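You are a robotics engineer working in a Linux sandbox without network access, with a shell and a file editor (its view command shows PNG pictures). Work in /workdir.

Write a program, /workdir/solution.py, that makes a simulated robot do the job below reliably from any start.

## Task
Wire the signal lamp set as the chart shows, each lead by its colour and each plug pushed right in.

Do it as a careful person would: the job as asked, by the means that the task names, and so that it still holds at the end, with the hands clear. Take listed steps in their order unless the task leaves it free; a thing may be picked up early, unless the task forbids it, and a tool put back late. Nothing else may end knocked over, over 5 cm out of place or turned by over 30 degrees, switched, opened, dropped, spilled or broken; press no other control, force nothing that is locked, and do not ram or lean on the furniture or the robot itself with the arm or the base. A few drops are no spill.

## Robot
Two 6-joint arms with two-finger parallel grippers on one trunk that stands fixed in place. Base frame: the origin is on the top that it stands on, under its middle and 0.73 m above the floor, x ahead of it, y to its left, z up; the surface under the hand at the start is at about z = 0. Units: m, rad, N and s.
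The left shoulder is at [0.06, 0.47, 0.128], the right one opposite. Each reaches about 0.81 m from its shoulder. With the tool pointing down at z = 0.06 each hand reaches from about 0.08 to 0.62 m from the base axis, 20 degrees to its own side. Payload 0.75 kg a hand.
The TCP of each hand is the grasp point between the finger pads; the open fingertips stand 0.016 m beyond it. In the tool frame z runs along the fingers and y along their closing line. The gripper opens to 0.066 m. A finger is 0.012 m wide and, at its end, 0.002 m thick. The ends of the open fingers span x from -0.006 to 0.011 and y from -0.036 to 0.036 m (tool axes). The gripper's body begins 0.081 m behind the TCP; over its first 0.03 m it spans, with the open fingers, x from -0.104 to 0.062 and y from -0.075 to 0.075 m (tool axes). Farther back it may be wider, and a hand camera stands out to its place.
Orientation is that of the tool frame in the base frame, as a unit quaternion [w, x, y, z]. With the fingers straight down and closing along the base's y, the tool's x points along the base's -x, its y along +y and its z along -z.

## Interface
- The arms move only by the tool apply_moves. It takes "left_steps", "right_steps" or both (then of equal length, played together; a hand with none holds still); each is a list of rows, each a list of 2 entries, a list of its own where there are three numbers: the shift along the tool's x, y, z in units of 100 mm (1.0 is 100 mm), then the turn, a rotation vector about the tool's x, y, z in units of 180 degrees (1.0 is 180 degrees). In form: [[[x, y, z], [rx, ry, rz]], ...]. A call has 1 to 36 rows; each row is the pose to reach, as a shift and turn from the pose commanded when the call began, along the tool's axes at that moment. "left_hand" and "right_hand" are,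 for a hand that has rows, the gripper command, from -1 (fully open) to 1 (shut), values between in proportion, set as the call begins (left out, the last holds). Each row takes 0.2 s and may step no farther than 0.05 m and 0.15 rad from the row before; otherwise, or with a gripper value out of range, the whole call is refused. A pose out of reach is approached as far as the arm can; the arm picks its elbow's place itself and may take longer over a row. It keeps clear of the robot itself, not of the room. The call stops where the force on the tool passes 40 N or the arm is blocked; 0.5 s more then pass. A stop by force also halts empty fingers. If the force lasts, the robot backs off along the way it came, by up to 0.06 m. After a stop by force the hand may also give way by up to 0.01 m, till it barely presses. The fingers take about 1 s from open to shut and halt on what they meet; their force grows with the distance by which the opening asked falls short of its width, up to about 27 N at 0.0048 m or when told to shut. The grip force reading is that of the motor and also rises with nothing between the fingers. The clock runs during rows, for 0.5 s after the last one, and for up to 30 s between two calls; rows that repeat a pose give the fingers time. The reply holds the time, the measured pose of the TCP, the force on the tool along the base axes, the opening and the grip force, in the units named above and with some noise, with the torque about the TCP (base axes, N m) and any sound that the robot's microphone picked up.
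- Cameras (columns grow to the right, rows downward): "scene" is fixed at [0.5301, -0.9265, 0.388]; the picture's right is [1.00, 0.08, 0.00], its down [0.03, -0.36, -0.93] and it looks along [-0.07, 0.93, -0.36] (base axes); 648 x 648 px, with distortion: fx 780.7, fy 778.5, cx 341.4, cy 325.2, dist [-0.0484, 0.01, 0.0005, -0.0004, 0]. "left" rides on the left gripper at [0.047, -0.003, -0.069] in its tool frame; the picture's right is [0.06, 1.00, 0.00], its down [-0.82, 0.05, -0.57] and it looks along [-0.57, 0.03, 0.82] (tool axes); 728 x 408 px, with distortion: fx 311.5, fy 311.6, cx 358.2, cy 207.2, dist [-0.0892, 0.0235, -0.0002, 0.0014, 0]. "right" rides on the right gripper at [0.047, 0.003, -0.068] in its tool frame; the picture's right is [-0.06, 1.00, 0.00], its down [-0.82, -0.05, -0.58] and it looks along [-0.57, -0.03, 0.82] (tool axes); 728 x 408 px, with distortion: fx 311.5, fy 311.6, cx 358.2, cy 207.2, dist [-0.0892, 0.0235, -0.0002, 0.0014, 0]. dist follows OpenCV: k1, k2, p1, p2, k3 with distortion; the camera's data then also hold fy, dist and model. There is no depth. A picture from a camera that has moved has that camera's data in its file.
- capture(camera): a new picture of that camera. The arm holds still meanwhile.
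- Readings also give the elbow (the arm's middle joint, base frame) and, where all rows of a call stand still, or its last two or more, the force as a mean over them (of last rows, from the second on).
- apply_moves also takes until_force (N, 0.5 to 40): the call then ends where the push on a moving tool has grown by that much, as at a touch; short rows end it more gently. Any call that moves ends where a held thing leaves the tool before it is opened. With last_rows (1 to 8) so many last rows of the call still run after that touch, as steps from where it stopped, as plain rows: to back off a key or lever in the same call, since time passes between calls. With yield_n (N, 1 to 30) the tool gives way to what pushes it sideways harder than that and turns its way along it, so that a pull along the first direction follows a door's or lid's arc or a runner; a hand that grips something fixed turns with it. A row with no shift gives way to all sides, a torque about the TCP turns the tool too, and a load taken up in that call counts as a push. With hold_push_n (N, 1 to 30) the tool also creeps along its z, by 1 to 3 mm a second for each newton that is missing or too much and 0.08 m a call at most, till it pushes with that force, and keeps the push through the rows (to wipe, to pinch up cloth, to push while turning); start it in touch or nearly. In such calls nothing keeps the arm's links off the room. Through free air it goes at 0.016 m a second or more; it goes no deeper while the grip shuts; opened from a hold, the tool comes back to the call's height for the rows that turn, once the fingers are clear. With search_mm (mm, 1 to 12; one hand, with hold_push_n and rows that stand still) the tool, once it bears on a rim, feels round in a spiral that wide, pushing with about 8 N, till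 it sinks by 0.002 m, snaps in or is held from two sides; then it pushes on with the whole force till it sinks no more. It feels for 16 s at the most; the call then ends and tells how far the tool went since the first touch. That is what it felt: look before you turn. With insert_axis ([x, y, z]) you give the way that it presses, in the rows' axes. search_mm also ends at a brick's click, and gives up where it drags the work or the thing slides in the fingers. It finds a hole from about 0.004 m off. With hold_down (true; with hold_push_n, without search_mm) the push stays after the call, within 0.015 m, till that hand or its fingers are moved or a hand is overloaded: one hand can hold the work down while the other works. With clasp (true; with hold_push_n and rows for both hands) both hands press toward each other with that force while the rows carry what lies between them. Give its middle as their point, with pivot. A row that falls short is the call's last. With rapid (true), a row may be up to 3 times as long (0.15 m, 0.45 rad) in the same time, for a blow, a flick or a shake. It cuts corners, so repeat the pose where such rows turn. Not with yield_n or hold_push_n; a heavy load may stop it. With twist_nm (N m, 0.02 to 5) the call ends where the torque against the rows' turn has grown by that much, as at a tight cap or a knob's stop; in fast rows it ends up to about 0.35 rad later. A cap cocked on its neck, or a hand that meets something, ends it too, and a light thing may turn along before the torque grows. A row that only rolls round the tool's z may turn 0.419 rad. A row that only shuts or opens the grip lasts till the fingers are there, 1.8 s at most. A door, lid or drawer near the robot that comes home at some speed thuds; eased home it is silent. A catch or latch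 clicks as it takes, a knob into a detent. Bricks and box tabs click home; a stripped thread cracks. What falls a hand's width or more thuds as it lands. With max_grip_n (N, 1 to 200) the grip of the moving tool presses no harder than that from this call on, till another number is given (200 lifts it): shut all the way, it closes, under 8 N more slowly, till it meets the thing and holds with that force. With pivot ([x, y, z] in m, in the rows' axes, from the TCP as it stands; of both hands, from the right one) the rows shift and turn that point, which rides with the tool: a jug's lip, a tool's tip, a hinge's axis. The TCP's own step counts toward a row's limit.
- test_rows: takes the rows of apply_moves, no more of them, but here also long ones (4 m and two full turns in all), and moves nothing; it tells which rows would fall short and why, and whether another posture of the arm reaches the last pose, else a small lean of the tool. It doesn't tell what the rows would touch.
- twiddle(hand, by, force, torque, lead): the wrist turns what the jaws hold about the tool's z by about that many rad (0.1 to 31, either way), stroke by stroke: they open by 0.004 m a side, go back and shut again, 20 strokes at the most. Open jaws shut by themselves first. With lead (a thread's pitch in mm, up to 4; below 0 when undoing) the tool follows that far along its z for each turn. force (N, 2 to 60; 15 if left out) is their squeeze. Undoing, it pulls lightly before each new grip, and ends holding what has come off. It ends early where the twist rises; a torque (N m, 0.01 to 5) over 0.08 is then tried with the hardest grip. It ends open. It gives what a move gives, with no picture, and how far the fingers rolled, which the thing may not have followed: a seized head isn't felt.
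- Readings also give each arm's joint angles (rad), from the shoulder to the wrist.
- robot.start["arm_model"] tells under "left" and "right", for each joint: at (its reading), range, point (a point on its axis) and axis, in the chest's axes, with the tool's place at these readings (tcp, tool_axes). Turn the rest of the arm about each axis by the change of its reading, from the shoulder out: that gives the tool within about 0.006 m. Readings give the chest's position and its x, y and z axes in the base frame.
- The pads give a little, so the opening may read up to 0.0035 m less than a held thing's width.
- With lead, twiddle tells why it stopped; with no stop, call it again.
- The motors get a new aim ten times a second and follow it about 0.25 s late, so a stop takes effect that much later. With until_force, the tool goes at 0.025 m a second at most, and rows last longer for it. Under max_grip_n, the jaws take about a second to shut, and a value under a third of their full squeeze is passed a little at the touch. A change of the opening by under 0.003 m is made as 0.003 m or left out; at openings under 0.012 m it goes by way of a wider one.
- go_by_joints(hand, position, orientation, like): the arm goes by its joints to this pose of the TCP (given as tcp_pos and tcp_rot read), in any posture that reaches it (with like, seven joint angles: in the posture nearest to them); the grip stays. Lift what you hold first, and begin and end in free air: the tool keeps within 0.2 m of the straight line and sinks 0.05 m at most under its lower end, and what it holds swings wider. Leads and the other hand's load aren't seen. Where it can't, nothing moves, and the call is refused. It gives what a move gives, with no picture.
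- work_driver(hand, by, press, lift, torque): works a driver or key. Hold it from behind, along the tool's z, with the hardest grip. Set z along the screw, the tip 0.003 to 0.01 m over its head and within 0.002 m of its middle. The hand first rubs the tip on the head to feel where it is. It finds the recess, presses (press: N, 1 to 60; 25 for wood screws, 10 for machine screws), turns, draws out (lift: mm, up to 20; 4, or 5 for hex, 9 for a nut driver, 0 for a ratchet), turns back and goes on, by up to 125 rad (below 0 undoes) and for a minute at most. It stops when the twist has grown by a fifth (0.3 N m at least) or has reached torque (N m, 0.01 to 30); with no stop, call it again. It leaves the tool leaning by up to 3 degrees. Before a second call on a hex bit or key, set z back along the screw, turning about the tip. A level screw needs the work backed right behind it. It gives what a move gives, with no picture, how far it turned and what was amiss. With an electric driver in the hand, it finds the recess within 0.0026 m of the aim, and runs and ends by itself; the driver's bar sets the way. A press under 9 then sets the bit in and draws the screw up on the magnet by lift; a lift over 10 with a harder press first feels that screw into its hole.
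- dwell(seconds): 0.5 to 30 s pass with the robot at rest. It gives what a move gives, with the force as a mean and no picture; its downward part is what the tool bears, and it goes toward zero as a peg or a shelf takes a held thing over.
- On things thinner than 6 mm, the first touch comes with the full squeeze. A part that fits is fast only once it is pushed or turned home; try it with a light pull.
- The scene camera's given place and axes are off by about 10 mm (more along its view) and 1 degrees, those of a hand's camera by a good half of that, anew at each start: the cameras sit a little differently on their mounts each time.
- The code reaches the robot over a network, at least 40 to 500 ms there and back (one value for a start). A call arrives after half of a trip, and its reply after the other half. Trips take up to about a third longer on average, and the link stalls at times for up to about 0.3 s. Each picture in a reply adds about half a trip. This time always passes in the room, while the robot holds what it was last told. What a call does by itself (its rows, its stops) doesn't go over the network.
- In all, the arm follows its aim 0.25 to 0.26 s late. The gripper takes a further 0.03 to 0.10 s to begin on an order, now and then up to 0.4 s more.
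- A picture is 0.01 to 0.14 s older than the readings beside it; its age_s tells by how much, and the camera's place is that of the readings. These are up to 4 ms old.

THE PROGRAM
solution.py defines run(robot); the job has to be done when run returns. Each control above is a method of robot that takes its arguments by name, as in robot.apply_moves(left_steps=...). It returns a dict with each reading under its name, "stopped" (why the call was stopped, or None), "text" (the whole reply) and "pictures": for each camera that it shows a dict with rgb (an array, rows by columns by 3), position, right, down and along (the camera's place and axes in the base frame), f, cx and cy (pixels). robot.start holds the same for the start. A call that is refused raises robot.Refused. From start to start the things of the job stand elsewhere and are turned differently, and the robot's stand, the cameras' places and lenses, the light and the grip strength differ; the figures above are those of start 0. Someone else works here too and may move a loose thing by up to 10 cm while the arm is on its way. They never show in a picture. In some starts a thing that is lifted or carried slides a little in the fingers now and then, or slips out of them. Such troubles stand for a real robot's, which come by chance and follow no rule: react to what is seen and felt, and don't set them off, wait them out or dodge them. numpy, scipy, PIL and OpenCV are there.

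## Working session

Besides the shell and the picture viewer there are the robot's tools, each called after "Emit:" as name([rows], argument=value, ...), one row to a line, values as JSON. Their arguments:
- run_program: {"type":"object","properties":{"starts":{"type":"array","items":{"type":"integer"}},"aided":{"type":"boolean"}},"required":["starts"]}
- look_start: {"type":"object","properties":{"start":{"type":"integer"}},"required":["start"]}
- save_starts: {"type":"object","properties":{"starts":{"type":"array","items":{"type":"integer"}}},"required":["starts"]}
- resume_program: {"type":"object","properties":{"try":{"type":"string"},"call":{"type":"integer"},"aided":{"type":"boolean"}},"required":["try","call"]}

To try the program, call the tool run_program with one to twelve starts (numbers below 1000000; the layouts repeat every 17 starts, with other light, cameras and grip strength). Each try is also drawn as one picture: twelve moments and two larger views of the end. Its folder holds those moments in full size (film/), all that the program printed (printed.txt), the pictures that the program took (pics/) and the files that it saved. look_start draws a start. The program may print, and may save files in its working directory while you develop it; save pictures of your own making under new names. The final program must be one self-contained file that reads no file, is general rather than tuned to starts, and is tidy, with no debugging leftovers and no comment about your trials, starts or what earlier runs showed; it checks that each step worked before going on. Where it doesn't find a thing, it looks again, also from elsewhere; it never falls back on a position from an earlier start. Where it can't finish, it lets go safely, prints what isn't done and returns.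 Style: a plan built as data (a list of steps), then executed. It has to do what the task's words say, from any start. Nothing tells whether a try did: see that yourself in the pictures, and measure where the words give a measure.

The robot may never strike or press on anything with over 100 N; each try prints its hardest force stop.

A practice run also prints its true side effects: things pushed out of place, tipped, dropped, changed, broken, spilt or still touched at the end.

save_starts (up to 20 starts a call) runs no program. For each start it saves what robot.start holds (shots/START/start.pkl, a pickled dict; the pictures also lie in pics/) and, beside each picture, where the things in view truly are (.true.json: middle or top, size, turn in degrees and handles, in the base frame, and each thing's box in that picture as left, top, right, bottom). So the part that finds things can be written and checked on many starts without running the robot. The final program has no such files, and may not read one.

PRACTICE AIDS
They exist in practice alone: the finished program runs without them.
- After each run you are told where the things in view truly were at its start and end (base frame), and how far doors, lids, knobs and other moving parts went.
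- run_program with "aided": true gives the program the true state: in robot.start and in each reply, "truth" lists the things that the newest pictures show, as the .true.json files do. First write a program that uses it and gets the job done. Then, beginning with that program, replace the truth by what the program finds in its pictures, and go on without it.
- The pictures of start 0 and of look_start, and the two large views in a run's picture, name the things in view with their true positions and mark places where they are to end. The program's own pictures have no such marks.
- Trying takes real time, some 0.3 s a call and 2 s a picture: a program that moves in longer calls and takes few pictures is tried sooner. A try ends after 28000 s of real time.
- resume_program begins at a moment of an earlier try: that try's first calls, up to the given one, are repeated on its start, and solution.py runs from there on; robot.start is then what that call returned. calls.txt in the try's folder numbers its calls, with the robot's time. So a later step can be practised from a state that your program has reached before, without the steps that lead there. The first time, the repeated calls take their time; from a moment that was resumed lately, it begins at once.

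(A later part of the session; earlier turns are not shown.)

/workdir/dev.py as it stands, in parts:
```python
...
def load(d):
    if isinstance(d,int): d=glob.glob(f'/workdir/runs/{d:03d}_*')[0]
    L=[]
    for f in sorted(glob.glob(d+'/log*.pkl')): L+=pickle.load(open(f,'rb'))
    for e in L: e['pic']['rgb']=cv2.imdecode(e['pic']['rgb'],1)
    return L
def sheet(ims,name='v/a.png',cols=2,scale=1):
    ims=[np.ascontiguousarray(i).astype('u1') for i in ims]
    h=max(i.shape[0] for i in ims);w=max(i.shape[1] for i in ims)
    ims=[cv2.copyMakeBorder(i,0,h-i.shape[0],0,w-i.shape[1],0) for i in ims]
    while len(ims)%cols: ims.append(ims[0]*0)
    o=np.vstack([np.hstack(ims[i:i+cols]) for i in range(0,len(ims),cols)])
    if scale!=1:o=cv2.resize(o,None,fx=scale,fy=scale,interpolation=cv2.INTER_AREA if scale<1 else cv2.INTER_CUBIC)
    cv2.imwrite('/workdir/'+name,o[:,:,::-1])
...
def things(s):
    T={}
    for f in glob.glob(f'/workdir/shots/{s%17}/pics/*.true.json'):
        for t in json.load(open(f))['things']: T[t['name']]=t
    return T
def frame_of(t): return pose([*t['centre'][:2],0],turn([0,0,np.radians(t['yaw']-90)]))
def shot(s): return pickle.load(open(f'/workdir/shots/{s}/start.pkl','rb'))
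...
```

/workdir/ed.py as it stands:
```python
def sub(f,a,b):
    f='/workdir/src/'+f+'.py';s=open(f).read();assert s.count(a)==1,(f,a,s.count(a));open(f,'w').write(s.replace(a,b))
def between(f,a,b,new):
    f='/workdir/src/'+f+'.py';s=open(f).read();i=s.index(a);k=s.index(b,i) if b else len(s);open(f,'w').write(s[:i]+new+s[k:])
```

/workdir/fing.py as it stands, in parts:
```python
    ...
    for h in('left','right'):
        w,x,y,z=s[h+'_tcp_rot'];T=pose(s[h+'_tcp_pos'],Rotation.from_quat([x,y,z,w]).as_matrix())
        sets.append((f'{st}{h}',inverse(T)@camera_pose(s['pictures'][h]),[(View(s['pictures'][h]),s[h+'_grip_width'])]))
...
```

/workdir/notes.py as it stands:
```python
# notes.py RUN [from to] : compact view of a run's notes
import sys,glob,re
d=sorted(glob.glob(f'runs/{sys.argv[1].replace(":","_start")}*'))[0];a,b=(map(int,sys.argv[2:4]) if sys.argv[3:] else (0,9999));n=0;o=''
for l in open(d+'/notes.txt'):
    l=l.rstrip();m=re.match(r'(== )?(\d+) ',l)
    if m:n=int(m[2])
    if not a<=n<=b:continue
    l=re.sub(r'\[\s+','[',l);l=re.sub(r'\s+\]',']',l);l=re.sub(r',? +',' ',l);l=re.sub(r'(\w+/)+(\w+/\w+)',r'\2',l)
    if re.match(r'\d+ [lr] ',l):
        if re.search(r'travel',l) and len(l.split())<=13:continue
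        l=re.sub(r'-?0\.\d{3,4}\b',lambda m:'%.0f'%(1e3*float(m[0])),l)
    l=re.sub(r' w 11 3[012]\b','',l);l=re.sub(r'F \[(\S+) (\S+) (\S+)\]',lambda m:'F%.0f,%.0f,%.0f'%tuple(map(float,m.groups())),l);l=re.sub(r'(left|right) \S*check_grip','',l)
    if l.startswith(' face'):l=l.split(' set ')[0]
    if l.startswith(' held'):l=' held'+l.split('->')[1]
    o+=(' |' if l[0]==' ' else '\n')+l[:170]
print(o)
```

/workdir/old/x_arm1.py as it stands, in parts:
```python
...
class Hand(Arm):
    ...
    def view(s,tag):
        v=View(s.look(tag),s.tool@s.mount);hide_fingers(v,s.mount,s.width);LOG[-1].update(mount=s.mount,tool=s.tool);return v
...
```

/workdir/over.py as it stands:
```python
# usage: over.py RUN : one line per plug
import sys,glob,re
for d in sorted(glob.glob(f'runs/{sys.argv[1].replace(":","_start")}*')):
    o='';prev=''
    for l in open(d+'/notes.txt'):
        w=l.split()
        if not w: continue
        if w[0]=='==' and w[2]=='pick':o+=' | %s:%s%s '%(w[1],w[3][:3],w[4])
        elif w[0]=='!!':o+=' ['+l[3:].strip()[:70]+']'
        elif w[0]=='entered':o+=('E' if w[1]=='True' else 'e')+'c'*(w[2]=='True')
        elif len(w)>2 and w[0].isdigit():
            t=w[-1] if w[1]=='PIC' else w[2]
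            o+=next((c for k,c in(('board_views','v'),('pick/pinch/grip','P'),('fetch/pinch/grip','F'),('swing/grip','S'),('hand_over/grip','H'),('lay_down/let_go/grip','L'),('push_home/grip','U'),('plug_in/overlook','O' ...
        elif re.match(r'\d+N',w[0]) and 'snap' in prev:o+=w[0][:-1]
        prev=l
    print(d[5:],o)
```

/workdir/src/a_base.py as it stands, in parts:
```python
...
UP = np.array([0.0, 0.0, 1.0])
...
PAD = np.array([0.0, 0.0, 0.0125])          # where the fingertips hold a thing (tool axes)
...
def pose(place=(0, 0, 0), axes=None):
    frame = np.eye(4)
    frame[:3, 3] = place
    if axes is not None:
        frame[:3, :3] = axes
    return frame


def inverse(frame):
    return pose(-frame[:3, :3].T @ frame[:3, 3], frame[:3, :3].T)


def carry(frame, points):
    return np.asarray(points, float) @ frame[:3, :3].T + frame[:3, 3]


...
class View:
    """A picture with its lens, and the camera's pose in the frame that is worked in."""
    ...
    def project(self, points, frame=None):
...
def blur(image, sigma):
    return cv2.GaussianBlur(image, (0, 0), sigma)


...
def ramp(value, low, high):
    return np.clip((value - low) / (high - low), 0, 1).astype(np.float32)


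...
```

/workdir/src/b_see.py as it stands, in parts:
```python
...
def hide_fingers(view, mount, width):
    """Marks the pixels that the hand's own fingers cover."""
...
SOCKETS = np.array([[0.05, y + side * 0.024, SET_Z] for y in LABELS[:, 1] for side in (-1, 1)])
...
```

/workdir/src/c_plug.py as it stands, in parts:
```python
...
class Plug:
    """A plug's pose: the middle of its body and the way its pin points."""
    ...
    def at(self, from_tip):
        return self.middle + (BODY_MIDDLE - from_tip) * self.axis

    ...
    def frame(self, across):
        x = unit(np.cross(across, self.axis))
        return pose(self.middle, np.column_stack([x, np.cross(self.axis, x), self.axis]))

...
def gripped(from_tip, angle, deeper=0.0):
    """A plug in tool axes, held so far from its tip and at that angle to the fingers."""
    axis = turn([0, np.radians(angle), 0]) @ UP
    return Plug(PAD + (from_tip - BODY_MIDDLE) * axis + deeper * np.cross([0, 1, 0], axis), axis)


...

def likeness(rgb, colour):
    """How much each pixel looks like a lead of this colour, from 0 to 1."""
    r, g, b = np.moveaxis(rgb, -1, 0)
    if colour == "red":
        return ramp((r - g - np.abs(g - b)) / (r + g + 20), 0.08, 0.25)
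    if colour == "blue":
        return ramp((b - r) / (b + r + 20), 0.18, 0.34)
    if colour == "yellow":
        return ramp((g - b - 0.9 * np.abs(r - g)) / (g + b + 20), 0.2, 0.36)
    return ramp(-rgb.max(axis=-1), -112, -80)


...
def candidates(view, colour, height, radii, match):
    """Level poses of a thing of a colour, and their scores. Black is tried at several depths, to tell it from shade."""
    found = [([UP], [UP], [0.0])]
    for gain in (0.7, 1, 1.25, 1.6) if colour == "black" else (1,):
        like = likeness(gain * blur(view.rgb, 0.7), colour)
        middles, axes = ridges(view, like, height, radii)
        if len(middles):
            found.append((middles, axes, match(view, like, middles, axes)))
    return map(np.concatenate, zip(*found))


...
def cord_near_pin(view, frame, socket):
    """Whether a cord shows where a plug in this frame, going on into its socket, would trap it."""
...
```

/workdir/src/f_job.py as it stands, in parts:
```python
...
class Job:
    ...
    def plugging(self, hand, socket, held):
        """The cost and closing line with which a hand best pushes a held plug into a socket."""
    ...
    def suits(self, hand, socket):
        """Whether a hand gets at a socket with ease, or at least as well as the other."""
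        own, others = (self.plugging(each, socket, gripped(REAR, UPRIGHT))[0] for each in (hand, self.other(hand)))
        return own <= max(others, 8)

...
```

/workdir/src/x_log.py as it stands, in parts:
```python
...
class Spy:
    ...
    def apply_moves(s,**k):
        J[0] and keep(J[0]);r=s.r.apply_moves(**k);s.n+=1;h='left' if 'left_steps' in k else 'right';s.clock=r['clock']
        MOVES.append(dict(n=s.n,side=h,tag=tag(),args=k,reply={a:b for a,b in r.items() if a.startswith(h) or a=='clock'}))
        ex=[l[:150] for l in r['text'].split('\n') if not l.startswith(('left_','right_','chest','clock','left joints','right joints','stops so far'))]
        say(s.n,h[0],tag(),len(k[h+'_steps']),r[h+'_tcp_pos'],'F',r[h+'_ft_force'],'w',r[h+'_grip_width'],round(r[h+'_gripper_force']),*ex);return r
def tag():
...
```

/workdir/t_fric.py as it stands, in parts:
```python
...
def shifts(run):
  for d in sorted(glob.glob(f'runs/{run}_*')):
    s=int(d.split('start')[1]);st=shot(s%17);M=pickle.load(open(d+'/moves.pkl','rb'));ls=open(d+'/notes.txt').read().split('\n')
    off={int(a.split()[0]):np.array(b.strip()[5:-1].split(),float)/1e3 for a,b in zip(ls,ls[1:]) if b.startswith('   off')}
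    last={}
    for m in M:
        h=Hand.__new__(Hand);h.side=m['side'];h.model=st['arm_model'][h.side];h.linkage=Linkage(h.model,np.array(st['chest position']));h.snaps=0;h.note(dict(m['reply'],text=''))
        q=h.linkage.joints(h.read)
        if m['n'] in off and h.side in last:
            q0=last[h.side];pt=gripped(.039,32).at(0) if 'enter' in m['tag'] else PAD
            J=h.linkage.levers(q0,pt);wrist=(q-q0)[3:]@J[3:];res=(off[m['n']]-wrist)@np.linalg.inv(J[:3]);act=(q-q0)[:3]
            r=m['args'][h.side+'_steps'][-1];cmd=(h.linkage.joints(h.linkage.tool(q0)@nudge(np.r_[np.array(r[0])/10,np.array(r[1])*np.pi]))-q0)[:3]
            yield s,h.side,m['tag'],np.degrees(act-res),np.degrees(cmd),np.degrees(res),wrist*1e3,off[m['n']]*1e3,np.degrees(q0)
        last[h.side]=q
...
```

```bash
cd /workdir && python over.py 026 && cat flagged.py entries.py && python notes.py 026:10 255 300 | cut -c1-200
```

```text
026_start0  | 22:red3 vPSEcEU17 | 82:red6 vPHE13 | 124:bla2 vPHeE11 | 175:bla1 vvv [the black plug is not where it was seen] | 190:bla1 vvvvvvv [the black plug is not where it was seen] | 216:bla1 vvvvvvvvvvFvPHE13 | 295:yel4 vPSE13 | 337:yel7 vPL | 355:yel7 vPSEU17 | 402:blu0 vPSE13 | 444:blu5 vPSEcecEcU25
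026_start1  | 19:red3 vPSEU20 | 68:red6 vPHEU13 | 117:bla2 vPHE11 | 161:bla1 vvPHEU20 | 214:yel4 vPSEcEU13 | 273:yel7 vPL | 290:yel7 vPSEU13 | 336:blu0 vPSE13 | 377:blu5 vPHEcEcEcU17
026_start10  | 22:red3 vPSE11 | 63:red6 vPHOEU20 | 115:bla2 vPHEU17 | 166:bla1 vPHE13 | 211:yel4 vPSL | 238:yel4 vPSL | 265:yel4 v [the yellow plug is not where it was seen] [the yellow plug is not where it was seen] | 276:yel4 v [the yellow plug is not where it was seen] | 286:yel4 vPSecEc [the left hand was stopped: out of reach] | 343:yel4 L | 347:yel4 vPSL | 374:yel4 vvPSEU13 | 423:yel7 vvvFvvvvFvvvvFvvPL | 500:yel7 vPSOOecEcecEcU25 | 591:blu0 vPSEcE13 | 644:blu5 vPHEU13
026_start11  | 21:red3 vPSSEcEU23 | 92:red6 vPHE13 | 134:bla2 vPHEU17 | 185:bla1 vPHEU17 | 235:yel4 vPSEcEU23 | 295:yel7 vPL | 312:yel7 vPSSEU20 | 369:blu0 vPSEU13 | 416:blu5 vPHEcEcEcU13
026_start13  | 22:red3 vPSSEcE13 | 84:red6 vPHEU17 | 131:bla2 vPHE13 | 175:bla1 vPHEU17 | 225:yel4 vPSEcEcEc13 | 290:yel7 vPSEU20 | 338:blu0 vvPSE13 | 384:blu5 vPHEcecEcU17
026_start7  | 25:red3 vPSSEcE13 | 87:red6 vPHE11 | 129:bla2 vPHE13 | 177:bla1 vvPHEU20 | 230:yel4 vPSEceE13 | 293:yel7 vPSE11 | 332:blu0 vPSEU20 | 380:blu5 vPHEU13
026_start8  | 24:red3 vPSEcEU17 | 85:red6 vPHE11 | 127:bla2 vPHE13 | 170:bla1 vPHE11 | 211:yel4 vPSEcEc [the left hand was stopped: stopped in row 5 (left hand): the force on ] | 264:yel4  [the left hand was stopped: out of reach] | 272:yel4 L | 276:yel4 vPSEcecEcU [the plug did not snap home] | 362:yel4 U27 | 380:yel7 vPL | 398:yel7 vPSEU13 | 444:blu0 vPSEU13 | 490:blu5 vPHEcEcEc13
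026_start9  | 22:red3 vPSEcEU17 | 81:red6 vPHEU20 | 132:bla2 vPHeEU23 | 197:bla1 vPHEU24 | 249:yel4 vPSEcE13 | 301:yel7 vPSSEU20 | 360:blu0 vPSEU13 | 406:blu5 vPHEU17
# usage: flagged.py RUN socket : mouth pictures of a socket, a row per start
from dev import *
ims=[];N=int(sys.argv[3]) if sys.argv[3:] else 3
for d in sorted(glob.glob(f'runs/{sys.argv[1]}_*')):
    L=load(d);row=[];any_=False
    for i,e in enumerate(L):
        if e['tag'].endswith('enter'):
            k=np.argmin(np.linalg.norm(carry(e['set'],SOCKETS)-carry(e['tool'],PAD),axis=1));v=View(e['pic'],e['tool']@e['mount']);p=carry(e['set'],SOCKETS[k]);hide_fingers(v,e['mount'],e['width'])
            if str(k) in sys.argv[2]:
                n=cord_near_pin(v,e['tool']@Plug(*e['held']).frame([0,1,0]),p);any_|=bool(n)
                im=cv2.getRectSubPix(e['pic']['rgb'],(280,200),tuple(map(float,v.project(p+.002*UP))));cv2.putText(im,'%s:%d p%d %s'%(d.split('start')[1],k,i,n),(3,195),0,.55,(0,255,0),2);row.append(im)
    if any_: ims+=(row+[np.zeros((9,9,3))]*N)[:N]
sheet(ims,cols=6,scale=.85)
# usage: entries.py RUN [starts] : picture just before each first press, one row per start
import dev
from dev import *
DBG=dev.DBG=[]
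ims=[]
for d in sorted(glob.glob(f'runs/{sys.argv[1]}_*')):
    if sys.argv[2:] and d.split('start')[1] not in sys.argv[2:]: continue
    L=load(d);row={}
    for i,e in enumerate(L):
        if e['tag'].endswith('enter'):
            k=np.argmin(np.linalg.norm(carry(e['set'],SOCKETS)-carry(e['tool'],PAD),axis=1));v=View(e['pic'],e['tool']@e['mount']);p=carry(e['set'],SOCKETS[k]);hide_fingers(v,e['mount'],e['width'])
            if np.linalg.norm((p-carry(e['tool'],PAD))[:2])<.01:
                h=Plug(*e['held']);n=[cord_near_pin(v,e["tool"]@h.frame([0,1,0]),p)]
                im=e['pic']['rgb'].copy()
                c=v.project(p+.012*UP);im=cv2.getRectSubPix(im,(180,140),tuple(map(float,c)));cv2.putText(im,'%s:%d '%(d.split('start')[1],k)+' '.join('%d'%x for x in n),(3,135),0,.5,(255,255,255),2);row[k]=im
    ims+=list(row.values())+[np.zeros((9,9,3))]*(8-len(row))
sheet(ims,cols=8)

255 l swing/bear_down 6 [589 296 61] F-3,1,6 w 12 9
256 l swing/bear_down 6 [588 292 60] F-6,-0,3 w 12 9
257 l swing/bear_down 6 [588 287 59] F-8,-1,5 w 12 10
258 l swing/grip 1 [588 287 59] F-8,0,6 w 11 29
259 l make_upright/swing 4 [582 287 96] F-0,1,-2 w 11 29
260 PIC 58  | held 34.9@12 d0.7 s1.00 | face 43/0 [0.2 -1.2 -0.9] | grip True err [4.5 0.4 0.4] tilt 15/16 z0.073 tip [137.6 320.3 45.9]
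261 l lay_down/travel 36 [584 274 180] F7,-2,1 w 11 28
262 l lay_down/travel 9 [588 275 84] F1,-0,1
263 l make_upright/lay_down 8 [587 283 55] F1,1,2 w 11 29
264 l let_go/grip 1 [588 283 54] F-2,-0,1 w 32 0
265 l make_upright/lay_down 5 [585 284 114] F-0,-1,-2 w 32 0
== 265 pick yellow 4
266 PIC 59 scene seek/scene | yellow [143 410 16] h88 s0.87 | yellow [122 323 16] h-70 s0.81
267 l board_views/travel 31 [566 355 204] F-4,1,-1 w 66 0
268 PIC 60 left seek/board_views | yellow [161 408 15] h86 s0.81 | yellow [138 316 15] h-70 s0.76 | pick left 0.04 q [-10. 43. 73. -41. 49. -95.] lean 0
269 l pick/travel 30 [580 306 87] F1,-1,2 w 32 0
270 PIC 61 left make_upright/pick
!! the yellow plug is not where it was seen
!! the yellow plug is not where it was seen
271 l recover 5 [575 305 134] F-1,0,-2 w 32 0
272 l park/travel 28 [419 417 223] F4,-1,2 w 32 0
273 r recover/grip 1 [426 -422 222] F4,1,2 w 24 0
274 r recover 3 [426 -422 222] F2,1,1 w 24 0
275 l overlook/travel 15 [393 156 235] F-5,4,-3 w 32 0
276 PIC 62 left recover/overlook | face 211/1 [0.1 2. 0.9]
== 276 pick yellow 4
277 PIC 63 scene seek/scene | yellow [142 412 16] h88 s0.84 | yellow [121 323 16] h-71 s0.62
278 l board_views/travel 15 [565 356 198] F-9,2,-4 w 66 0
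279 PIC 64 left seek/board_views | yellow [159 406 15] h87 s0.78 | yellow [137 316 15] h-71 s0.63 | pick left 0.04 q [-10. 43. 73. -41. 50. -95.] lean 0
280 l pick/travel 30 [580 306 87] F1,-0,2 w 32 0
281 PIC 65 left pick
!! the yellow plug is not where it was seen
282 l recover 5 [576 306 135] F-0,1,-4 w 32 0
283 l park/travel 28 [418 417 224] F6,-0,2 w 32 0
284 r recover 3 [426 -422 222] F1,-1,2 w 24 0
285 l overlook/travel 15 [393 158 233] F-1,2,-1 w 32 0
286 PIC 66 left recover/overlook | face 209/0 [0. 0.1 1.2]
== 286 pick yellow 4
287 PIC 67 scene seek/scene | yellow [141 412 16] h89 s0.84 | yellow [121 323 16] h-70 s0.47
288 l board_views/travel 15 [567 353 201] F-10,2,-3 w 66 0
289 PIC 68 left seek/board_views | yellow [159 408 16] h85 s0.78 | yellow [136 318 16] h-71 s0.36 | pick left 0.04 q [-25. 27. 42. 36. 83. 60.] lean 8
290 l pick/travel 27 [597 320 72] F1,-0,3 w 32 0
291 PIC 69 left pick | yellow [160 406 16] h88 s0.77 | yellow [137 318 17] h-73 s0.59
292 l pick/pinch 6 [601 343 40] F2,-1,1 w 32 0
293 l settle/shift 7 [601 343 30] F-8,3,1 w 32 0 | off [0.1 -0.6 -1.9]
294 l pick/pinch 5 [601 346 18] F3,-2,3 w 23 0
295 l pinch/shove 3 [601 346 18] F-6,4,5 w 23 0 | 3N [0.1 2.8 -1.5]
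296 l pinch/grip 1 [599 346 17] F-7,4,5 w 11 29
297 l pick 5 [597 346 86] F-0,1,-3 w 11 29
298 PIC 70  | held 38.2@55 d0.5 s0.95 | grip False err [3.5 1.4 -0.8] tilt 91/91 z0.084 tip [157.8 438.8 83.9]
== 298 make_upright yellow 4
299 l swing/travel 26 [591 375 93] F-1,0,1 w 11 29
300 l make_upright/swing 6 [588 375 62] F0,0,2 w 11 29
```

```bash
cd /workdir && cat dev.py | head -80; cat pics.py; ls; df -h /workdir | tail -1; nproc
```

```text
import glob,pickle,sys,json
for f in sorted(glob.glob('/workdir/src/[a-w]_*.py')): exec(open(f).read())
np.set_printoptions(precision=4,suppress=True,linewidth=200)
def load(d):
    if isinstance(d,int): d=glob.glob(f'/workdir/runs/{d:03d}_*')[0]
    L=[]
    for f in sorted(glob.glob(d+'/log*.pkl')): L+=pickle.load(open(f,'rb'))
    for e in L: e['pic']['rgb']=cv2.imdecode(e['pic']['rgb'],1)
    return L
def sheet(ims,name='v/a.png',cols=2,scale=1):
    ims=[np.ascontiguousarray(i).astype('u1') for i in ims]
    h=max(i.shape[0] for i in ims);w=max(i.shape[1] for i in ims)
    ims=[cv2.copyMakeBorder(i,0,h-i.shape[0],0,w-i.shape[1],0) for i in ims]
    while len(ims)%cols: ims.append(ims[0]*0)
    o=np.vstack([np.hstack(ims[i:i+cols]) for i in range(0,len(ims),cols)])
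    if scale!=1:o=cv2.resize(o,None,fx=scale,fy=scale,interpolation=cv2.INTER_AREA if scale<1 else cv2.INTER_CUBIC)
    cv2.imwrite('/workdir/'+name,o[:,:,::-1])
def draw(im,v,plug,z=1,col=(0,255,0)):
    (p,n),seen,fits,_=plug.dbg
    for a,b,s,f in zip(p,n,seen,fits):cv2.line(im,tuple(((a+.5)*z-.5).clip(-99,9999).round().astype(int)),tuple(((a+.5)*z-.5+4*b).clip(-99,9999).round().astype(int)),col if f else (255,0,255) if s else (0,0,255))
def crop(v,plug,z=3,w=110,h=140):
    im=cv2.resize(v.rgb,None,fx=z,fy=z,interpolation=cv2.INTER_CUBIC).clip(0,255).astype('u1');draw(im,v,plug,z)
    c=v.project(plug.at(.027));return cv2.getRectSubPix(im,(int(w*z),int(h*z)),tuple(float(round(x*z)) for x in c))
def things(s):
    T={}
    for f in glob.glob(f'/workdir/shots/{s%17}/pics/*.true.json'):
        for t in json.load(open(f))['things']: T[t['name']]=t
    return T
def frame_of(t): return pose([*t['centre'][:2],0],turn([0,0,np.radians(t['yaw']-90)]))
def shot(s): return pickle.load(open(f'/workdir/shots/{s}/start.pkl','rb'))
def dots(v,pts,im=None,col=(0,255,0)):
    im=v.rgb.clip(0,255).astype('u1') if im is None else im
    for p in v.project(pts):cv2.circle(im,tuple(p.clip(-9,999).round().astype(int)),0,col,-1)
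    return im
from dev import *
d=sorted(glob.glob(f'runs/{sys.argv[1].replace(":","_start")}*'))[0];L=load(d);ims=[];I=[int(i) for i in sys.argv[2:] if i[0]!='x'];sc=[float(i[1:]) for i in sys.argv[2:] if i[0]=='x']
for i in I:
    e=L[i];im=e['pic']['rgb'].copy()
    if e['cam']=='scene': im=cv2.resize(im,(408,408),interpolation=cv2.INTER_AREA)
    cv2.putText(im,'%d %s'%(i,e['tag']),(5,400),0,.7,(0,255,0),2);ims.append(im)
sheet(ims,cols=2 if len(I)<5 else 3,scale=sc[0] if sc else .6)
ba.py
build.py
dev.py
ed.py
entries.py
face.pkl
fing.py
flagged.py
notes.py
old
over.py
pics
pics.py
runs
setpath.py
shots
snap
solution.py
src
start0
t1.py
t_angle.py
t_ba.py
t_face.py
t_fric.py
t_hand.py
t_held.py
t_kin.py
t_lying.py
t_plug.py
t_reach.py
t_time.py
tab.py
v
/dev/vda        252G  2.9G   79G   4% /
2
```

```bash
cd /workdir && python pics.py 026:10 60 61 65 69 x0.8
```

```text
(no output)
```

View /workdir/v/a.png

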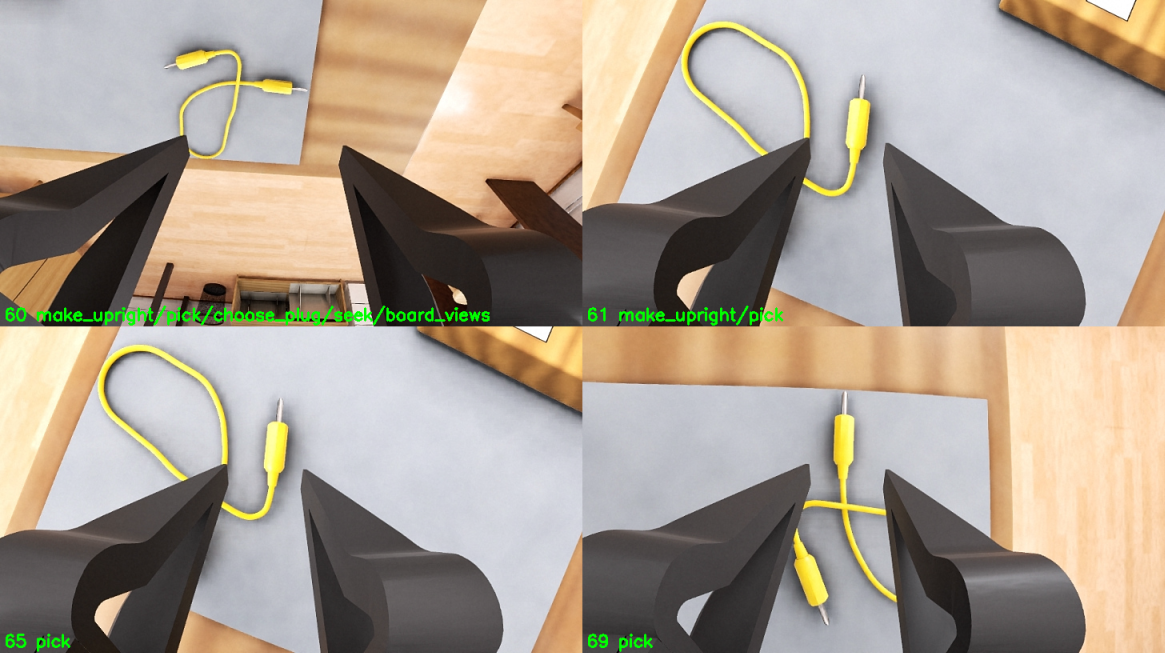

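```bash
cd /workdir && cat t_lying.py; cat > t1.py <<'E'
from dev import *
L=load('runs/026_start10');ims=[]
for i in (60,61,69):
    e=L[i];rgb=blur(e['pic']['rgb'].astype('f4'),.7)
    l=likeness(rgb,'yellow');ims+=[rgb[0:260,100:460],np.dstack([l*255]*3)[0:260,100:460]]
    if i==61: print(rgb[150,325:365:3].round())
sheet(ims,cols=2,scale=1)
E
python t1.py
```

```text
# usage: t_lying.py colour RUN.. : detection scores of lying plugs against truth
from dev import *
def views(runs):
  for run in runs:
   for d in sorted(glob.glob(f'runs/{run.replace(":","_start")}*')):
    L=load(d);TS=None
    for i,e in enumerate(L):
        for x in e['truth'] or []:
            if x['name']=='signal lamp set':TS=frame_of(x)
        if i<9 or e.get('set') is None or e.get('held') or e['cam']=='scene' or 'hand_over' in e['tag']: continue
        v=View(e['pic'],TS@inverse(e['set'])@e['tool']@e['mount']);hide_fingers(v,e['mount'],e['width'])
        j=Job.__new__(Job);j.bench=Bench([]);j.bench.set=TS;j.bench.filled=e['filled'];j.mistaken=[]
        yield d[5:].replace('_start',':'),i,e,v,j
if __name__=='__main__':
  col=sys.argv[1];hit=[];miss=[];fp=[];ims=[]
  for d,i,e,v,j in views(sys.argv[2:]):
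    if list(e['filled'].values()).count(col)==2: continue
    T=[np.array(x['centre']) for x in e['truth'] if x['name']==col+' plug' and x['tilt']>45]
    F=j.lying_about(v,find_plugs,col,BODY_RADIUS)
    for t in T:
        if sample(v.clear,v.project(t+grid([-.02,.02],[-.02,.02],[0]))).min()<.5 or np.linalg.norm(t-v.frame[:3,3])>.36: continue
        s=max([p.score for p in F if np.linalg.norm(p.middle-t)<.015],default=0);hit.append(s)
        if s<.7: miss.append('%s/%d %.2f'%(d,i,s));ims.append(cv2.getRectSubPix(e['pic']['rgb'],(140,140),tuple(map(float,v.project(t)))))
    fp+=['%s/%d %.2f %s'%(d,i,p.score,(carry(inverse(j.bench.set),p.middle)*1e3).round().astype(int)) for p in F if min([np.linalg.norm(p.middle-t) for t in T],default=1)>.02]
  print(len(hit),np.percentile(hit,[0,10,25,50,75]).round(2));print('low',miss);print('false',fp)
  if ims:sheet(ims[:20],cols=10)
[[171. 171. 176.]
 [159. 157. 162.]
 [187. 181. 139.]
 [255. 254. 148.]
 [254. 254. 159.]
 [255. 254. 160.]
 [255. 254. 136.]
 [254. 253.  86.]
 [255. 253.  72.]
 [255. 244.  60.]
 [251. 218.  60.]
 [119. 103.  63.]
 [ 93.  93.  96.]
 [111. 112. 116.]]
```

View /workdir/v/a.png

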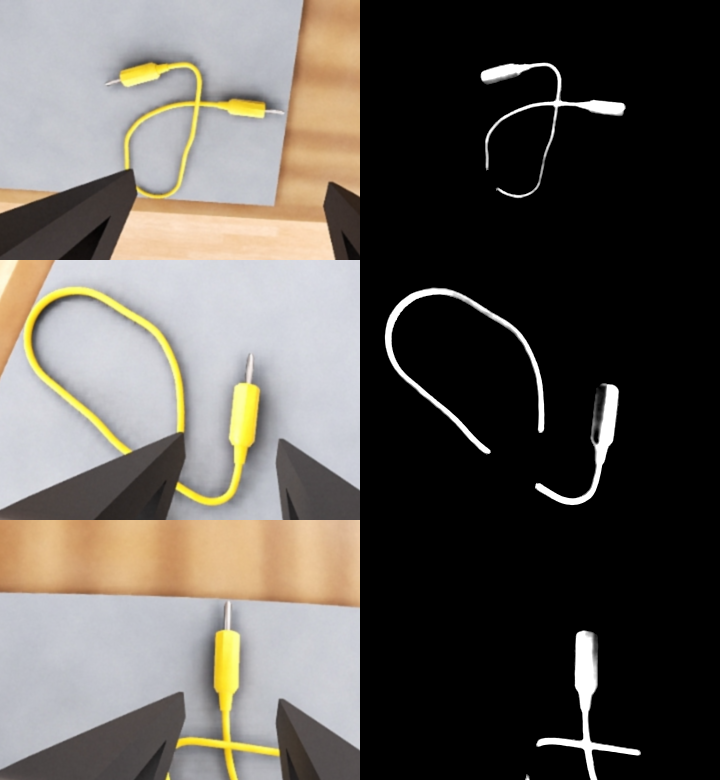

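```bash
cd /workdir && (for c in yellow red blue; do python t_lying.py $c 026 024; done) 2>&1 | cut -c1-900
cat > t1.py <<'E'
from ed import *
between('c_plug','def likeness(','TINTS =','''def likeness(rgb, colour, ease=1.0):
    """How much each pixel looks like a lead of this colour, from 0 to 1; with more ease, paler ones count."""
    r, g, b = np.moveaxis(rgb, -1, 0)
    if colour == "red":
        return ramp(ease * (r - g - np.abs(g - b)) / (r + g + 20), 0.08, 0.25)
    if colour == "blue":
        return ramp(ease * (b - r) / (b + r + 20), 0.18, 0.34)
    if colour == "yellow":
        return ramp(ease * (g - b - 0.9 * np.abs(r - g)) / (g + b + 20), 0.2, 0.36)
    return ramp(-rgb.max(axis=-1) / ease, -112, -80)


''')
sub('c_plug','''Black is tried at several depths, to tell it from shade."""''','''Several eases allow for shade and glare."""''')
sub('c_plug','''    for gain in (0.7, 1, 1.25, 1.6) if colour == "black" else (1,):
        like = likeness(gain * blur(view.rgb, 0.7), colour)''','''    for ease in (0.62, 0.8, 1, 1.43) if colour == "black" else (1, 1.7):
        like = likeness(blur(view.rgb, 0.7), colour, ease)''')
E
cat ed.py; python t1.py; sed -n 55,75p src/c_plug.py; (for c in yellow red blue; do python t_lying.py $c 026 024; done) 2>&1 | cut -c1-900
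```

```text
180 [0.   0.67 0.77 0.86 0.95]
low ['026:0/51 0.69', '026:0/56 0.65', '026:0/56 0.64', '026:0/61 0.69', '026:0/66 0.68', '026:0/66 0.66', '026:10/61 0.00', '026:10/65 0.00', '026:10/68 0.64', '026:10/81 0.63', '026:10/86 0.68', '026:10/86 0.66', '026:10/87 0.62', '026:10/87 0.00', '026:10/95 0.68', '026:10/99 0.68', '026:10/100 0.67', '026:10/102 0.66', '026:10/104 0.69', '026:10/105 0.67', '026:10/109 0.67', '026:10/110 0.68', '026:8/67 0.67', '024:5/61 0.00', '024:5/61 0.00', '024:5/62 0.00', '024:5/62 0.00']
false ['024:5/69 0.58 [119 -78  16]']
64 [0.84 0.88 0.93 0.98 1.  ]
low []
false []
114 [0.79 0.86 0.92 0.97 0.99]
low []
false ['026:10/111 0.59 [ 142 -393   13]', '026:8/10 0.60 [ 143 -371   15]', '026:9/9 0.56 [-216 -370   16]', '024:2/23 0.57 [ 127 -349   16]', '024:5/21 0.61 [ 125 -349   16]']
def sub(f,a,b):
    f='/workdir/src/'+f+'.py';s=open(f).read();assert s.count(a)==1,(f,a,s.count(a));open(f,'w').write(s.replace(a,b))
def between(f,a,b,new):
    f='/workdir/src/'+f+'.py';s=open(f).read();i=s.index(a);k=s.index(b,i) if b else len(s);open(f,'w').write(s[:i]+new+s[k:])

def likeness(rgb, colour, ease=1.0):
    """How much each pixel looks like a lead of this colour, from 0 to 1; with more ease, paler ones count."""
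    r, g, b = np.moveaxis(rgb, -1, 0)
    if colour == "red":
        return ramp(ease * (r - g - np.abs(g - b)) / (r + g + 20), 0.08, 0.25)
    if colour == "blue":
        return ramp(ease * (b - r) / (b + r + 20), 0.18, 0.34)
    if colour == "yellow":
        return ramp(ease * (g - b - 0.9 * np.abs(r - g)) / (g + b + 20), 0.2, 0.36)
    return ramp(-rgb.max(axis=-1) / ease, -112, -80)


TINTS = {"red": (0.8, -1.2, 0), "blue": (-1, 0, 1), "yellow": (0, 0.6, -1.2), "black": (-0.4, -0.4, -0.2)}


def plug_probes():
    """Places in and round a plug's picture: from the tip, sideways, and the part each belongs to."""
    parts = [grid(np.linspace(PIN + 0.002, BODY_END - 0.001, 8), [-0.0046, -0.002, 0.002, 0.0046]),
             grid(np.linspace(0.049, 0.061, 4), [0.0]),
             grid(np.linspace(PIN + 0.002, BODY_END, 6), [-0.0085, 0.0085]),
180 [0.   0.82 0.87 0.93 1.  ]
low ['026:10/87 0.62', '026:8/67 0.67', '024:5/61 0.00', '024:5/61 0.00', '024:5/62 0.00', '024:5/62 0.00']
false ['026:10/96 0.55 [ 93 -13  16]', '026:8/81 0.63 [127 -92  15]', '026:8/81 0.58 [125 -65  15]', '024:5/69 0.60 [109 -46  16]', '024:5/69 0.56 [120 -77  16]']
64 [0.84 0.88 0.94 0.98 1.  ]
low []
false []
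114 [0.82 0.88 0.94 0.98 0.99]
low []
false ['026:10/9 0.71 [ -14 -360   15]', '026:10/111 0.59 [ 142 -393   13]', '026:8/10 0.67 [ 143 -370   15]', '024:2/23 0.60 [ 127 -349   16]', '024:5/21 0.61 [ 125 -349   16]']
```

```bash
cd /workdir && cat > t1.py <<'E'
from dev import *
ims=[]
for d,I in (('024_start5',(61,62)),('026_start10',(9,87)),('026_start8',(10,81))):
    L=load('runs/'+d)
    for i in I: ims.append(L[i]['pic']['rgb'])
sheet(ims,cols=2,scale=.7)
E
python t1.py
```

```text
(no output)
```

View /workdir/v/a.png

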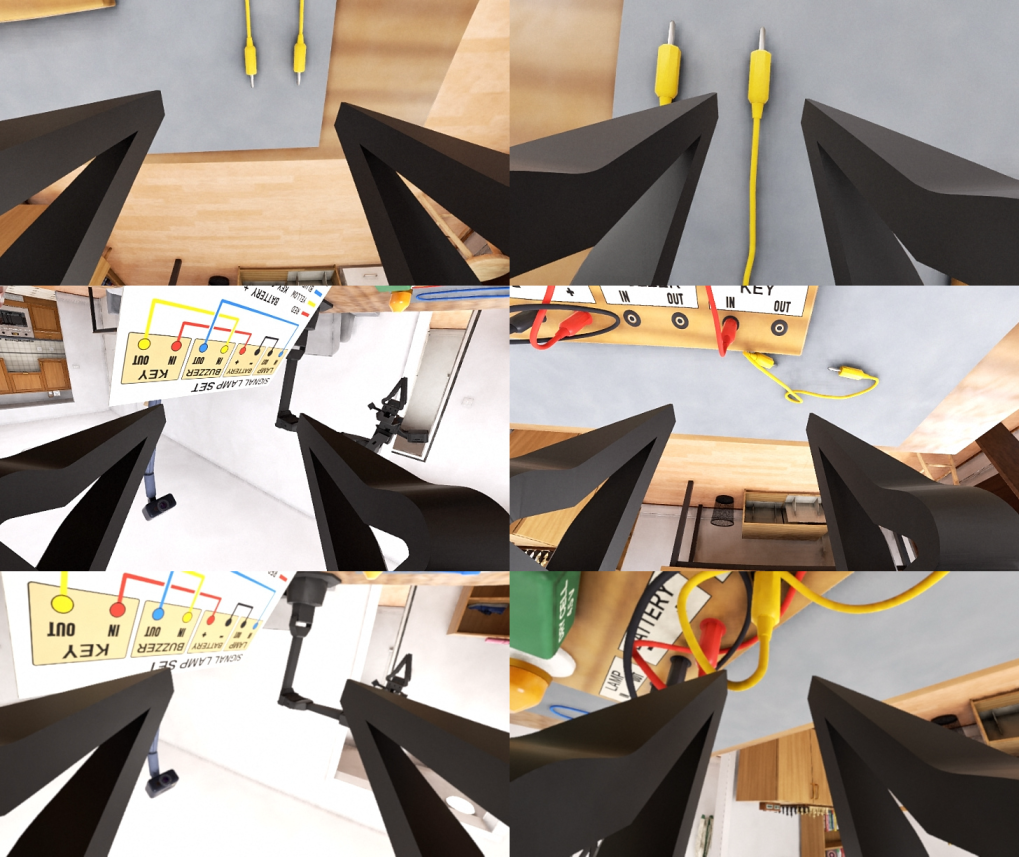

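```bash
cd /workdir && cat > t_swing.py <<'E'
# usage: t_swing.py RUN.. : each swing: hold before/after, hand's real turn
from dev import *
import re
for run in sys.argv[1:]:
  for d in sorted(glob.glob(f'runs/{run}_*')):
    T=open(d+'/notes.txt').read().split('\n');M={m['n']:m for m in pickle.load(open(d+'/moves.pkl','rb'))};out=[];held=None;step='';ns=[]
    for l in T:
        if l.startswith('=='): step=l.split()[-1]
        if 'swing/bear_down' in l: ns.append(int(l.split()[0]))
        m=re.search(r'held \S+ \S+ \S+ -> (\S+)@(\S+)',l)
        if m:
            if ns:
                s=M[ns[0]]['side'];R=[Rotation.from_quat(np.roll(M[n]['reply'][s+'_tcp_rot'],-1)) for n in ns]
                tr=np.degrees((R[0].inv()*R[-1]).as_rotvec()[1])
                out.append('%s:%s>%s (%d/%.0f) %.0f'%(step,held,m[2],int(held)-25,tr,float(m[1])));ns=[]
            held=m[2]
    print(d[5:].replace('_start',':'),' | '.join(out))
E
python t_swing.py 024 026
```

```text
024:12 3:65>44 (40/40) 36 | 3:44>36 (19/19) 34 | 7:65>38 (40/40) 38 | 0:57>18 (32/33) 35
024:2 
024:3 3:65>42 (40/39) 37 | 3:42>35 (17/16) 38 | 4:58>17 (33/33) 37 | 7:61>23 (36/35) 39 | 0:54>39 (29/28) 39
024:4 3:61>36 (36/36) 37 | 4:57>27 (32/32) 37 | 7:57>30 (32/32) 40 | 0:56>29 (31/31) 37
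024:5 3:69>36 (44/44) 35 | 4:56>37 (31/31) 36
024:6 3:65>48 (40/40) 37 | 3:48>40 (23/23) 36 | 4:55>30 (30/29) 36 | 7:56>29 (31/30) 39 | 0:58>27 (33/33) 36
026:0 3:66>39 (41/41) 36 | 4:57>19 (32/31) 36 | 7:47>37 (22/20) 38 | 0:58>24 (33/33) 37 | 5:57>26 (32/31) 37
026:1 3:65>17 (40/40) 32 | 4:52>30 (27/26) 37 | 7:56>25 (31/31) 36 | 0:58>10 (33/34) 36
026:10 3:62>10 (37/37) 32 | 4:55>18 (30/30) 35 | 4:59>12 (34/33) 35 | 4:55>23 (30/30) 34 | 4:54>22 (29/29) 35 | 4:53>25 (28/28) 36 | 7:48>24 (23/22) 38 | 0:62>11 (37/37) 33
026:11 3:57>46 (32/31) 36 | 3:46>28 (21/21) 34 | 4:56>40 (31/30) 39 | 7:52>46 (27/26) 39 | 7:46>35 (21/20) 38 | 0:58>23 (33/33) 37
026:13 3:58>47 (33/33) 38 | 3:47>37 (22/22) 38 | 4:56>21 (31/31) 36 | 7:70>27 (45/44) 37 | 0:55>39 (30/30) 38
026:7 3:66>42 (41/40) 38 | 3:42>34 (17/16) 37 | 4:56>21 (31/32) 37 | 7:60>30 (35/34) 37 | 0:54>38 (29/28) 37
026:8 3:58>40 (33/33) 36 | 4:58>15 (33/32) 36 | 4:53>27 (28/27) 36 | 7:54>21 (29/28) 37 | 0:57>32 (32/32) 36
026:9 3:60>28 (35/34) 35 | 4:56>29 (31/31) 38 | 7:74>46 (49/47) 36 | 7:46>32 (21/20) 35 | 0:54>26 (29/29) 38
```

```bash
cd /workdir && cat > t1.py <<'E'
from dev import *
import re
for run in sys.argv[1:]:
  for d in sorted(glob.glob(f'runs/{run}_*')):
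    T=open(d+'/notes.txt').read().split('\n');M={m['n']:m for m in pickle.load(open(d+'/moves.pkl','rb'))};out=[];held=None;step='';ns=[]
    for l in T:
        if l.startswith('=='): step=l.split()[-1]
        if 'swing/bear_down' in l: ns.append(int(l.split()[0]))
        m=re.search(r'held \S+ \S+ \S+ -> (\S+)@(\S+)',l)
        if m:
            if ns:
                s=M[ns[0]]['side'];P=[pose(M[n]['reply'][s+'_tcp_pos'],Rotation.from_quat(np.roll(M[n]['reply'][s+'_tcp_rot'],-1)).as_matrix()) for n in ns+[ns[-1]+1]]
                g=gripped(ft,held);tip=carry(P[0],g.at(0));A=[]
                for p in P[1:]:
                    v=carry(inverse(p),tip)-PAD;A.append('%.0f'%np.degrees(np.arctan2(v[0],v[2])))
                out.append('%s:%s>%s [%s]'%(step,held,m[2],' '.join(A)));ns=[]
            held=int(m[2]);ft=float(m[1])/1e3
    print(d[5:].replace('_start',':'),' | '.join(out))
E
python t1.py 026
```

```text
026:0 3:66>39 [58 45 31 31] | 4:57>19 [48 36 27 27] | 7:47>37 [45 41 34 33] | 0:58>24 [47 35 24 23] | 5:57>26 [48 36 25 25]
026:1 3:65>17 [57 41 28 27] | 4:52>30 [43 32 24 24] | 7:56>25 [46 34 25 24] | 0:58>10 [47 33 20 19]
026:10 3:62>10 [50 32 19 18] | 4:55>18 [45 35 26 26] | 4:59>12 [44 34 27 26] | 4:55>23 [50 41 31 31] | 4:54>22 [48 36 28 29] | 4:53>25 [44 35 27 27] | 7:48>24 [40 33 25 25] | 0:62>11 [54 36 21 20]
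026:11 3:57>46 [52 43 33 33] | 3:46>28 [40 33 25 25] | 4:56>40 [51 40 31 31] | 7:52>46 [45 37 30 30] | 7:46>35 [43 36 30 30] | 0:58>23 [48 37 23 23]
026:13 3:58>47 [51 39 34 32] | 3:47>37 [42 36 30 30] | 4:56>21 [47 34 21 20] | 7:70>27 [59 42 27 27] | 0:55>39 [52 42 35 35]
026:7 3:66>42 [56 40 29 28] | 3:42>34 [36 32 26 25] | 4:56>21 [44 34 22 22] | 7:60>30 [55 45 32 32] | 0:54>38 [49 39 29 29]
026:8 3:58>40 [48 35 19 19] | 4:58>15 [42 27 12 10] | 4:53>27 [43 33 21 21] | 7:54>21 [42 29 18 18] | 0:57>32 [46 32 20 19]
026:9 3:60>28 [49 38 26 26] | 4:56>29 [48 37 26 26] | 7:74>46 [68 50 38 37] | 7:46>32 [40 34 28 27] | 0:54>26 [45 35 23 23]
```

```bash
cd /workdir && cat t_reach.py | head -20; cat > t1.py <<'E'
from dev import *
class R:
    def __init__(s,st): s.start=st
    def capture(s,camera): return s.start
for s in range(17):
    j=Job(R(shot(s)));j.bench.set=frame_of(things(s)['signal lamp set']);o=[]
    for k in (2,3,4,5):
        for h in j.hands:
            if j.suits(h,k):
                c=[j.plugging(h,k,gripped(.036,a))[0] for a in (15,20,25,30,35,40)]
                if c[0]>8:o.append('%d%s '%(k,h.side[0])+' '.join('%.0f'%x for x in c))
    print(s,j.bench.set[:2,3],' | '.join(o))
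E
python t1.py
```

```text
from dev import *
class R:
    def __init__(s,n):s.start=shot(n)
    def capture(s,camera):return s.start
def mk(n):
    j=Job(R(n));T=things(n);j.bench.set=frame_of(T['signal lamp set']);j.bench.chart=frame_of(T['wiring chart'])@pose([.0965,0,0]);return j
W='blue black black red yellow blue red yellow'.split()
if __name__=='__main__':
  for n in range(17):
    j=mk(n);o=[]
    for s in (3,6,2,1,7,4,0,5):
        h=j.hands[W[s] in('red','blue')];r=[]
        for a in range(22,63,4):
            c,l=j.plugging(h,s,gripped(.038,a))
            if c<25:r.append(a)
        o.append('%d:%s'%(s,'%d-%d'%(r[0],r[-1]) if r else '-----'));j.bench.filled[s]=W[s]
    print(n,j.bench.set[:2,3].round(2),round(heading_of(j.bench.set[:3,0])),*o)
0 [ 0.403 -0.046] 4l inf 16 2 3 6 6 | 5r inf 9 2 3 4 5
1 [ 0.401 -0.018] 3l inf 56 6 3 4 5 | 5r inf inf 12 3 4 5
2 [0.398 0.109] 2r inf 49 5 5 5 7
3 [0.436 0.04 ] 2l inf inf 22 3 4 5 | 2r 27 3 3 4 5 7 | 3l 18 2 2 3 4 5 | 3r inf inf 11 3 4 5
4 [0.419 0.024] 2l inf inf 27 3 4 5 | 3l 30 3 2 3 4 5 | 3r 24 2 2 3 4 5 | 4r inf inf 26 3 5 5
5 [ 0.458 -0.033] 3r 13 2 2 3 4 5 | 4l inf 47 4 3 6 6 | 4r inf 45 5 3 5 5
6 [ 0.429 -0.056] 4l inf inf 17 3 6 6 | 5l 28 3 2 3 6 7 | 5r inf 30 3 3 4 5
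7 [0.423 0.046] 2l inf 47 4 3 4 5 | 2r 22 3 3 4 5 7 | 3r inf inf 9 3 4 5
8 [ 0.421 -0.012] 3l inf inf 17 4 4 5 | 4l 39 4 2 3 6 6 | 4r 56 4 2 3 5 5
9 [0.427 0.017] 3l inf 11 2 3 4 5 | 3r 24 2 2 3 4 5 | 4r inf inf 25 3 5 5
10 [ 0.45  -0.049] 4l inf inf 29 4 6 6 | 4r 42 4 2 3 5 5 | 5l 44 4 2 3 6 7 | 5r inf inf 28 4 4 5
11 [0.452 0.043] 2l inf inf 48 6 4 5 | 3l inf 11 2 3 4 5 | 3r inf inf 9 3 4 5
12 [ 0.417 -0.027] 3l inf inf 45 6 4 5 | 4l inf 7 2 3 6 6 | 4r 11 2 2 3 5 5 | 5r inf inf 16 3 4 5
13 [0.442 0.02 ] 3l inf 21 2 3 4 5 | 3r inf 20 3 3 4 5
14 [ 0.432 -0.022] 3l inf inf 73 8 4 5 | 4l inf 8 2 3 6 6 | 4r inf 8 2 3 5 5
15 [ 0.415 -0.063] 4l inf inf 8 3 6 6 | 5l 9 2 2 3 6 7 | 5r 53 4 2 3 4 5
16 [ 0.403 -0.019] 3l inf 38 4 3 4 5 | 4r 16 2 2 3 5 5 | 5r inf inf 12 3 4 5
```

```bash
cd /workdir && cat > t_cord.py <<'E'
# usage: t_cord.py RUN.. : all mouth pictures (cached), flagged ones drawn
from dev import *
import os
def mouths(run):
    f=f'v/mouths{run}.pkl'
    if not os.path.exists(f):
        o=[]
        for d in sorted(glob.glob(f'runs/{run}_*')):
            L=load(d)
            for i,e in enumerate(L):
                if e['tag'].endswith('enter'):
                    k=np.argmin(np.linalg.norm(carry(e['set'],SOCKETS)-carry(e['tool'],PAD),axis=1))
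                    o.append(('%s:%d p%d'%(d.split('start')[1],k,i),k,e,L[i-1]))
        pickle.dump(o,open(f,'wb'))
    return pickle.load(open(f,'rb'))
def view(e):
    v=View(e['pic'],e['tool']@e['mount']);hide_fingers(v,e['mount'],e['width']);return v
if __name__=='__main__':
  ims=[]
  for run in sys.argv[1:]:
    for name,k,e,b in mouths(run):
        v=view(e);p=carry(e['set'],SOCKETS[k])
        n=cord_near_pin(v,e['tool']@Plug(*e['held']).frame([0,1,0]),p)
        if n:
            im=cv2.getRectSubPix(e['pic']['rgb'],(160,140),tuple(map(float,v.project(p+.008*UP))));cv2.putText(im,name,(3,135),0,.5,(0,255,0),2);ims.append(im)
  print(len(ims));sheet(ims,cols=9)
E
python t_cord.py 026
```

```text
43
```

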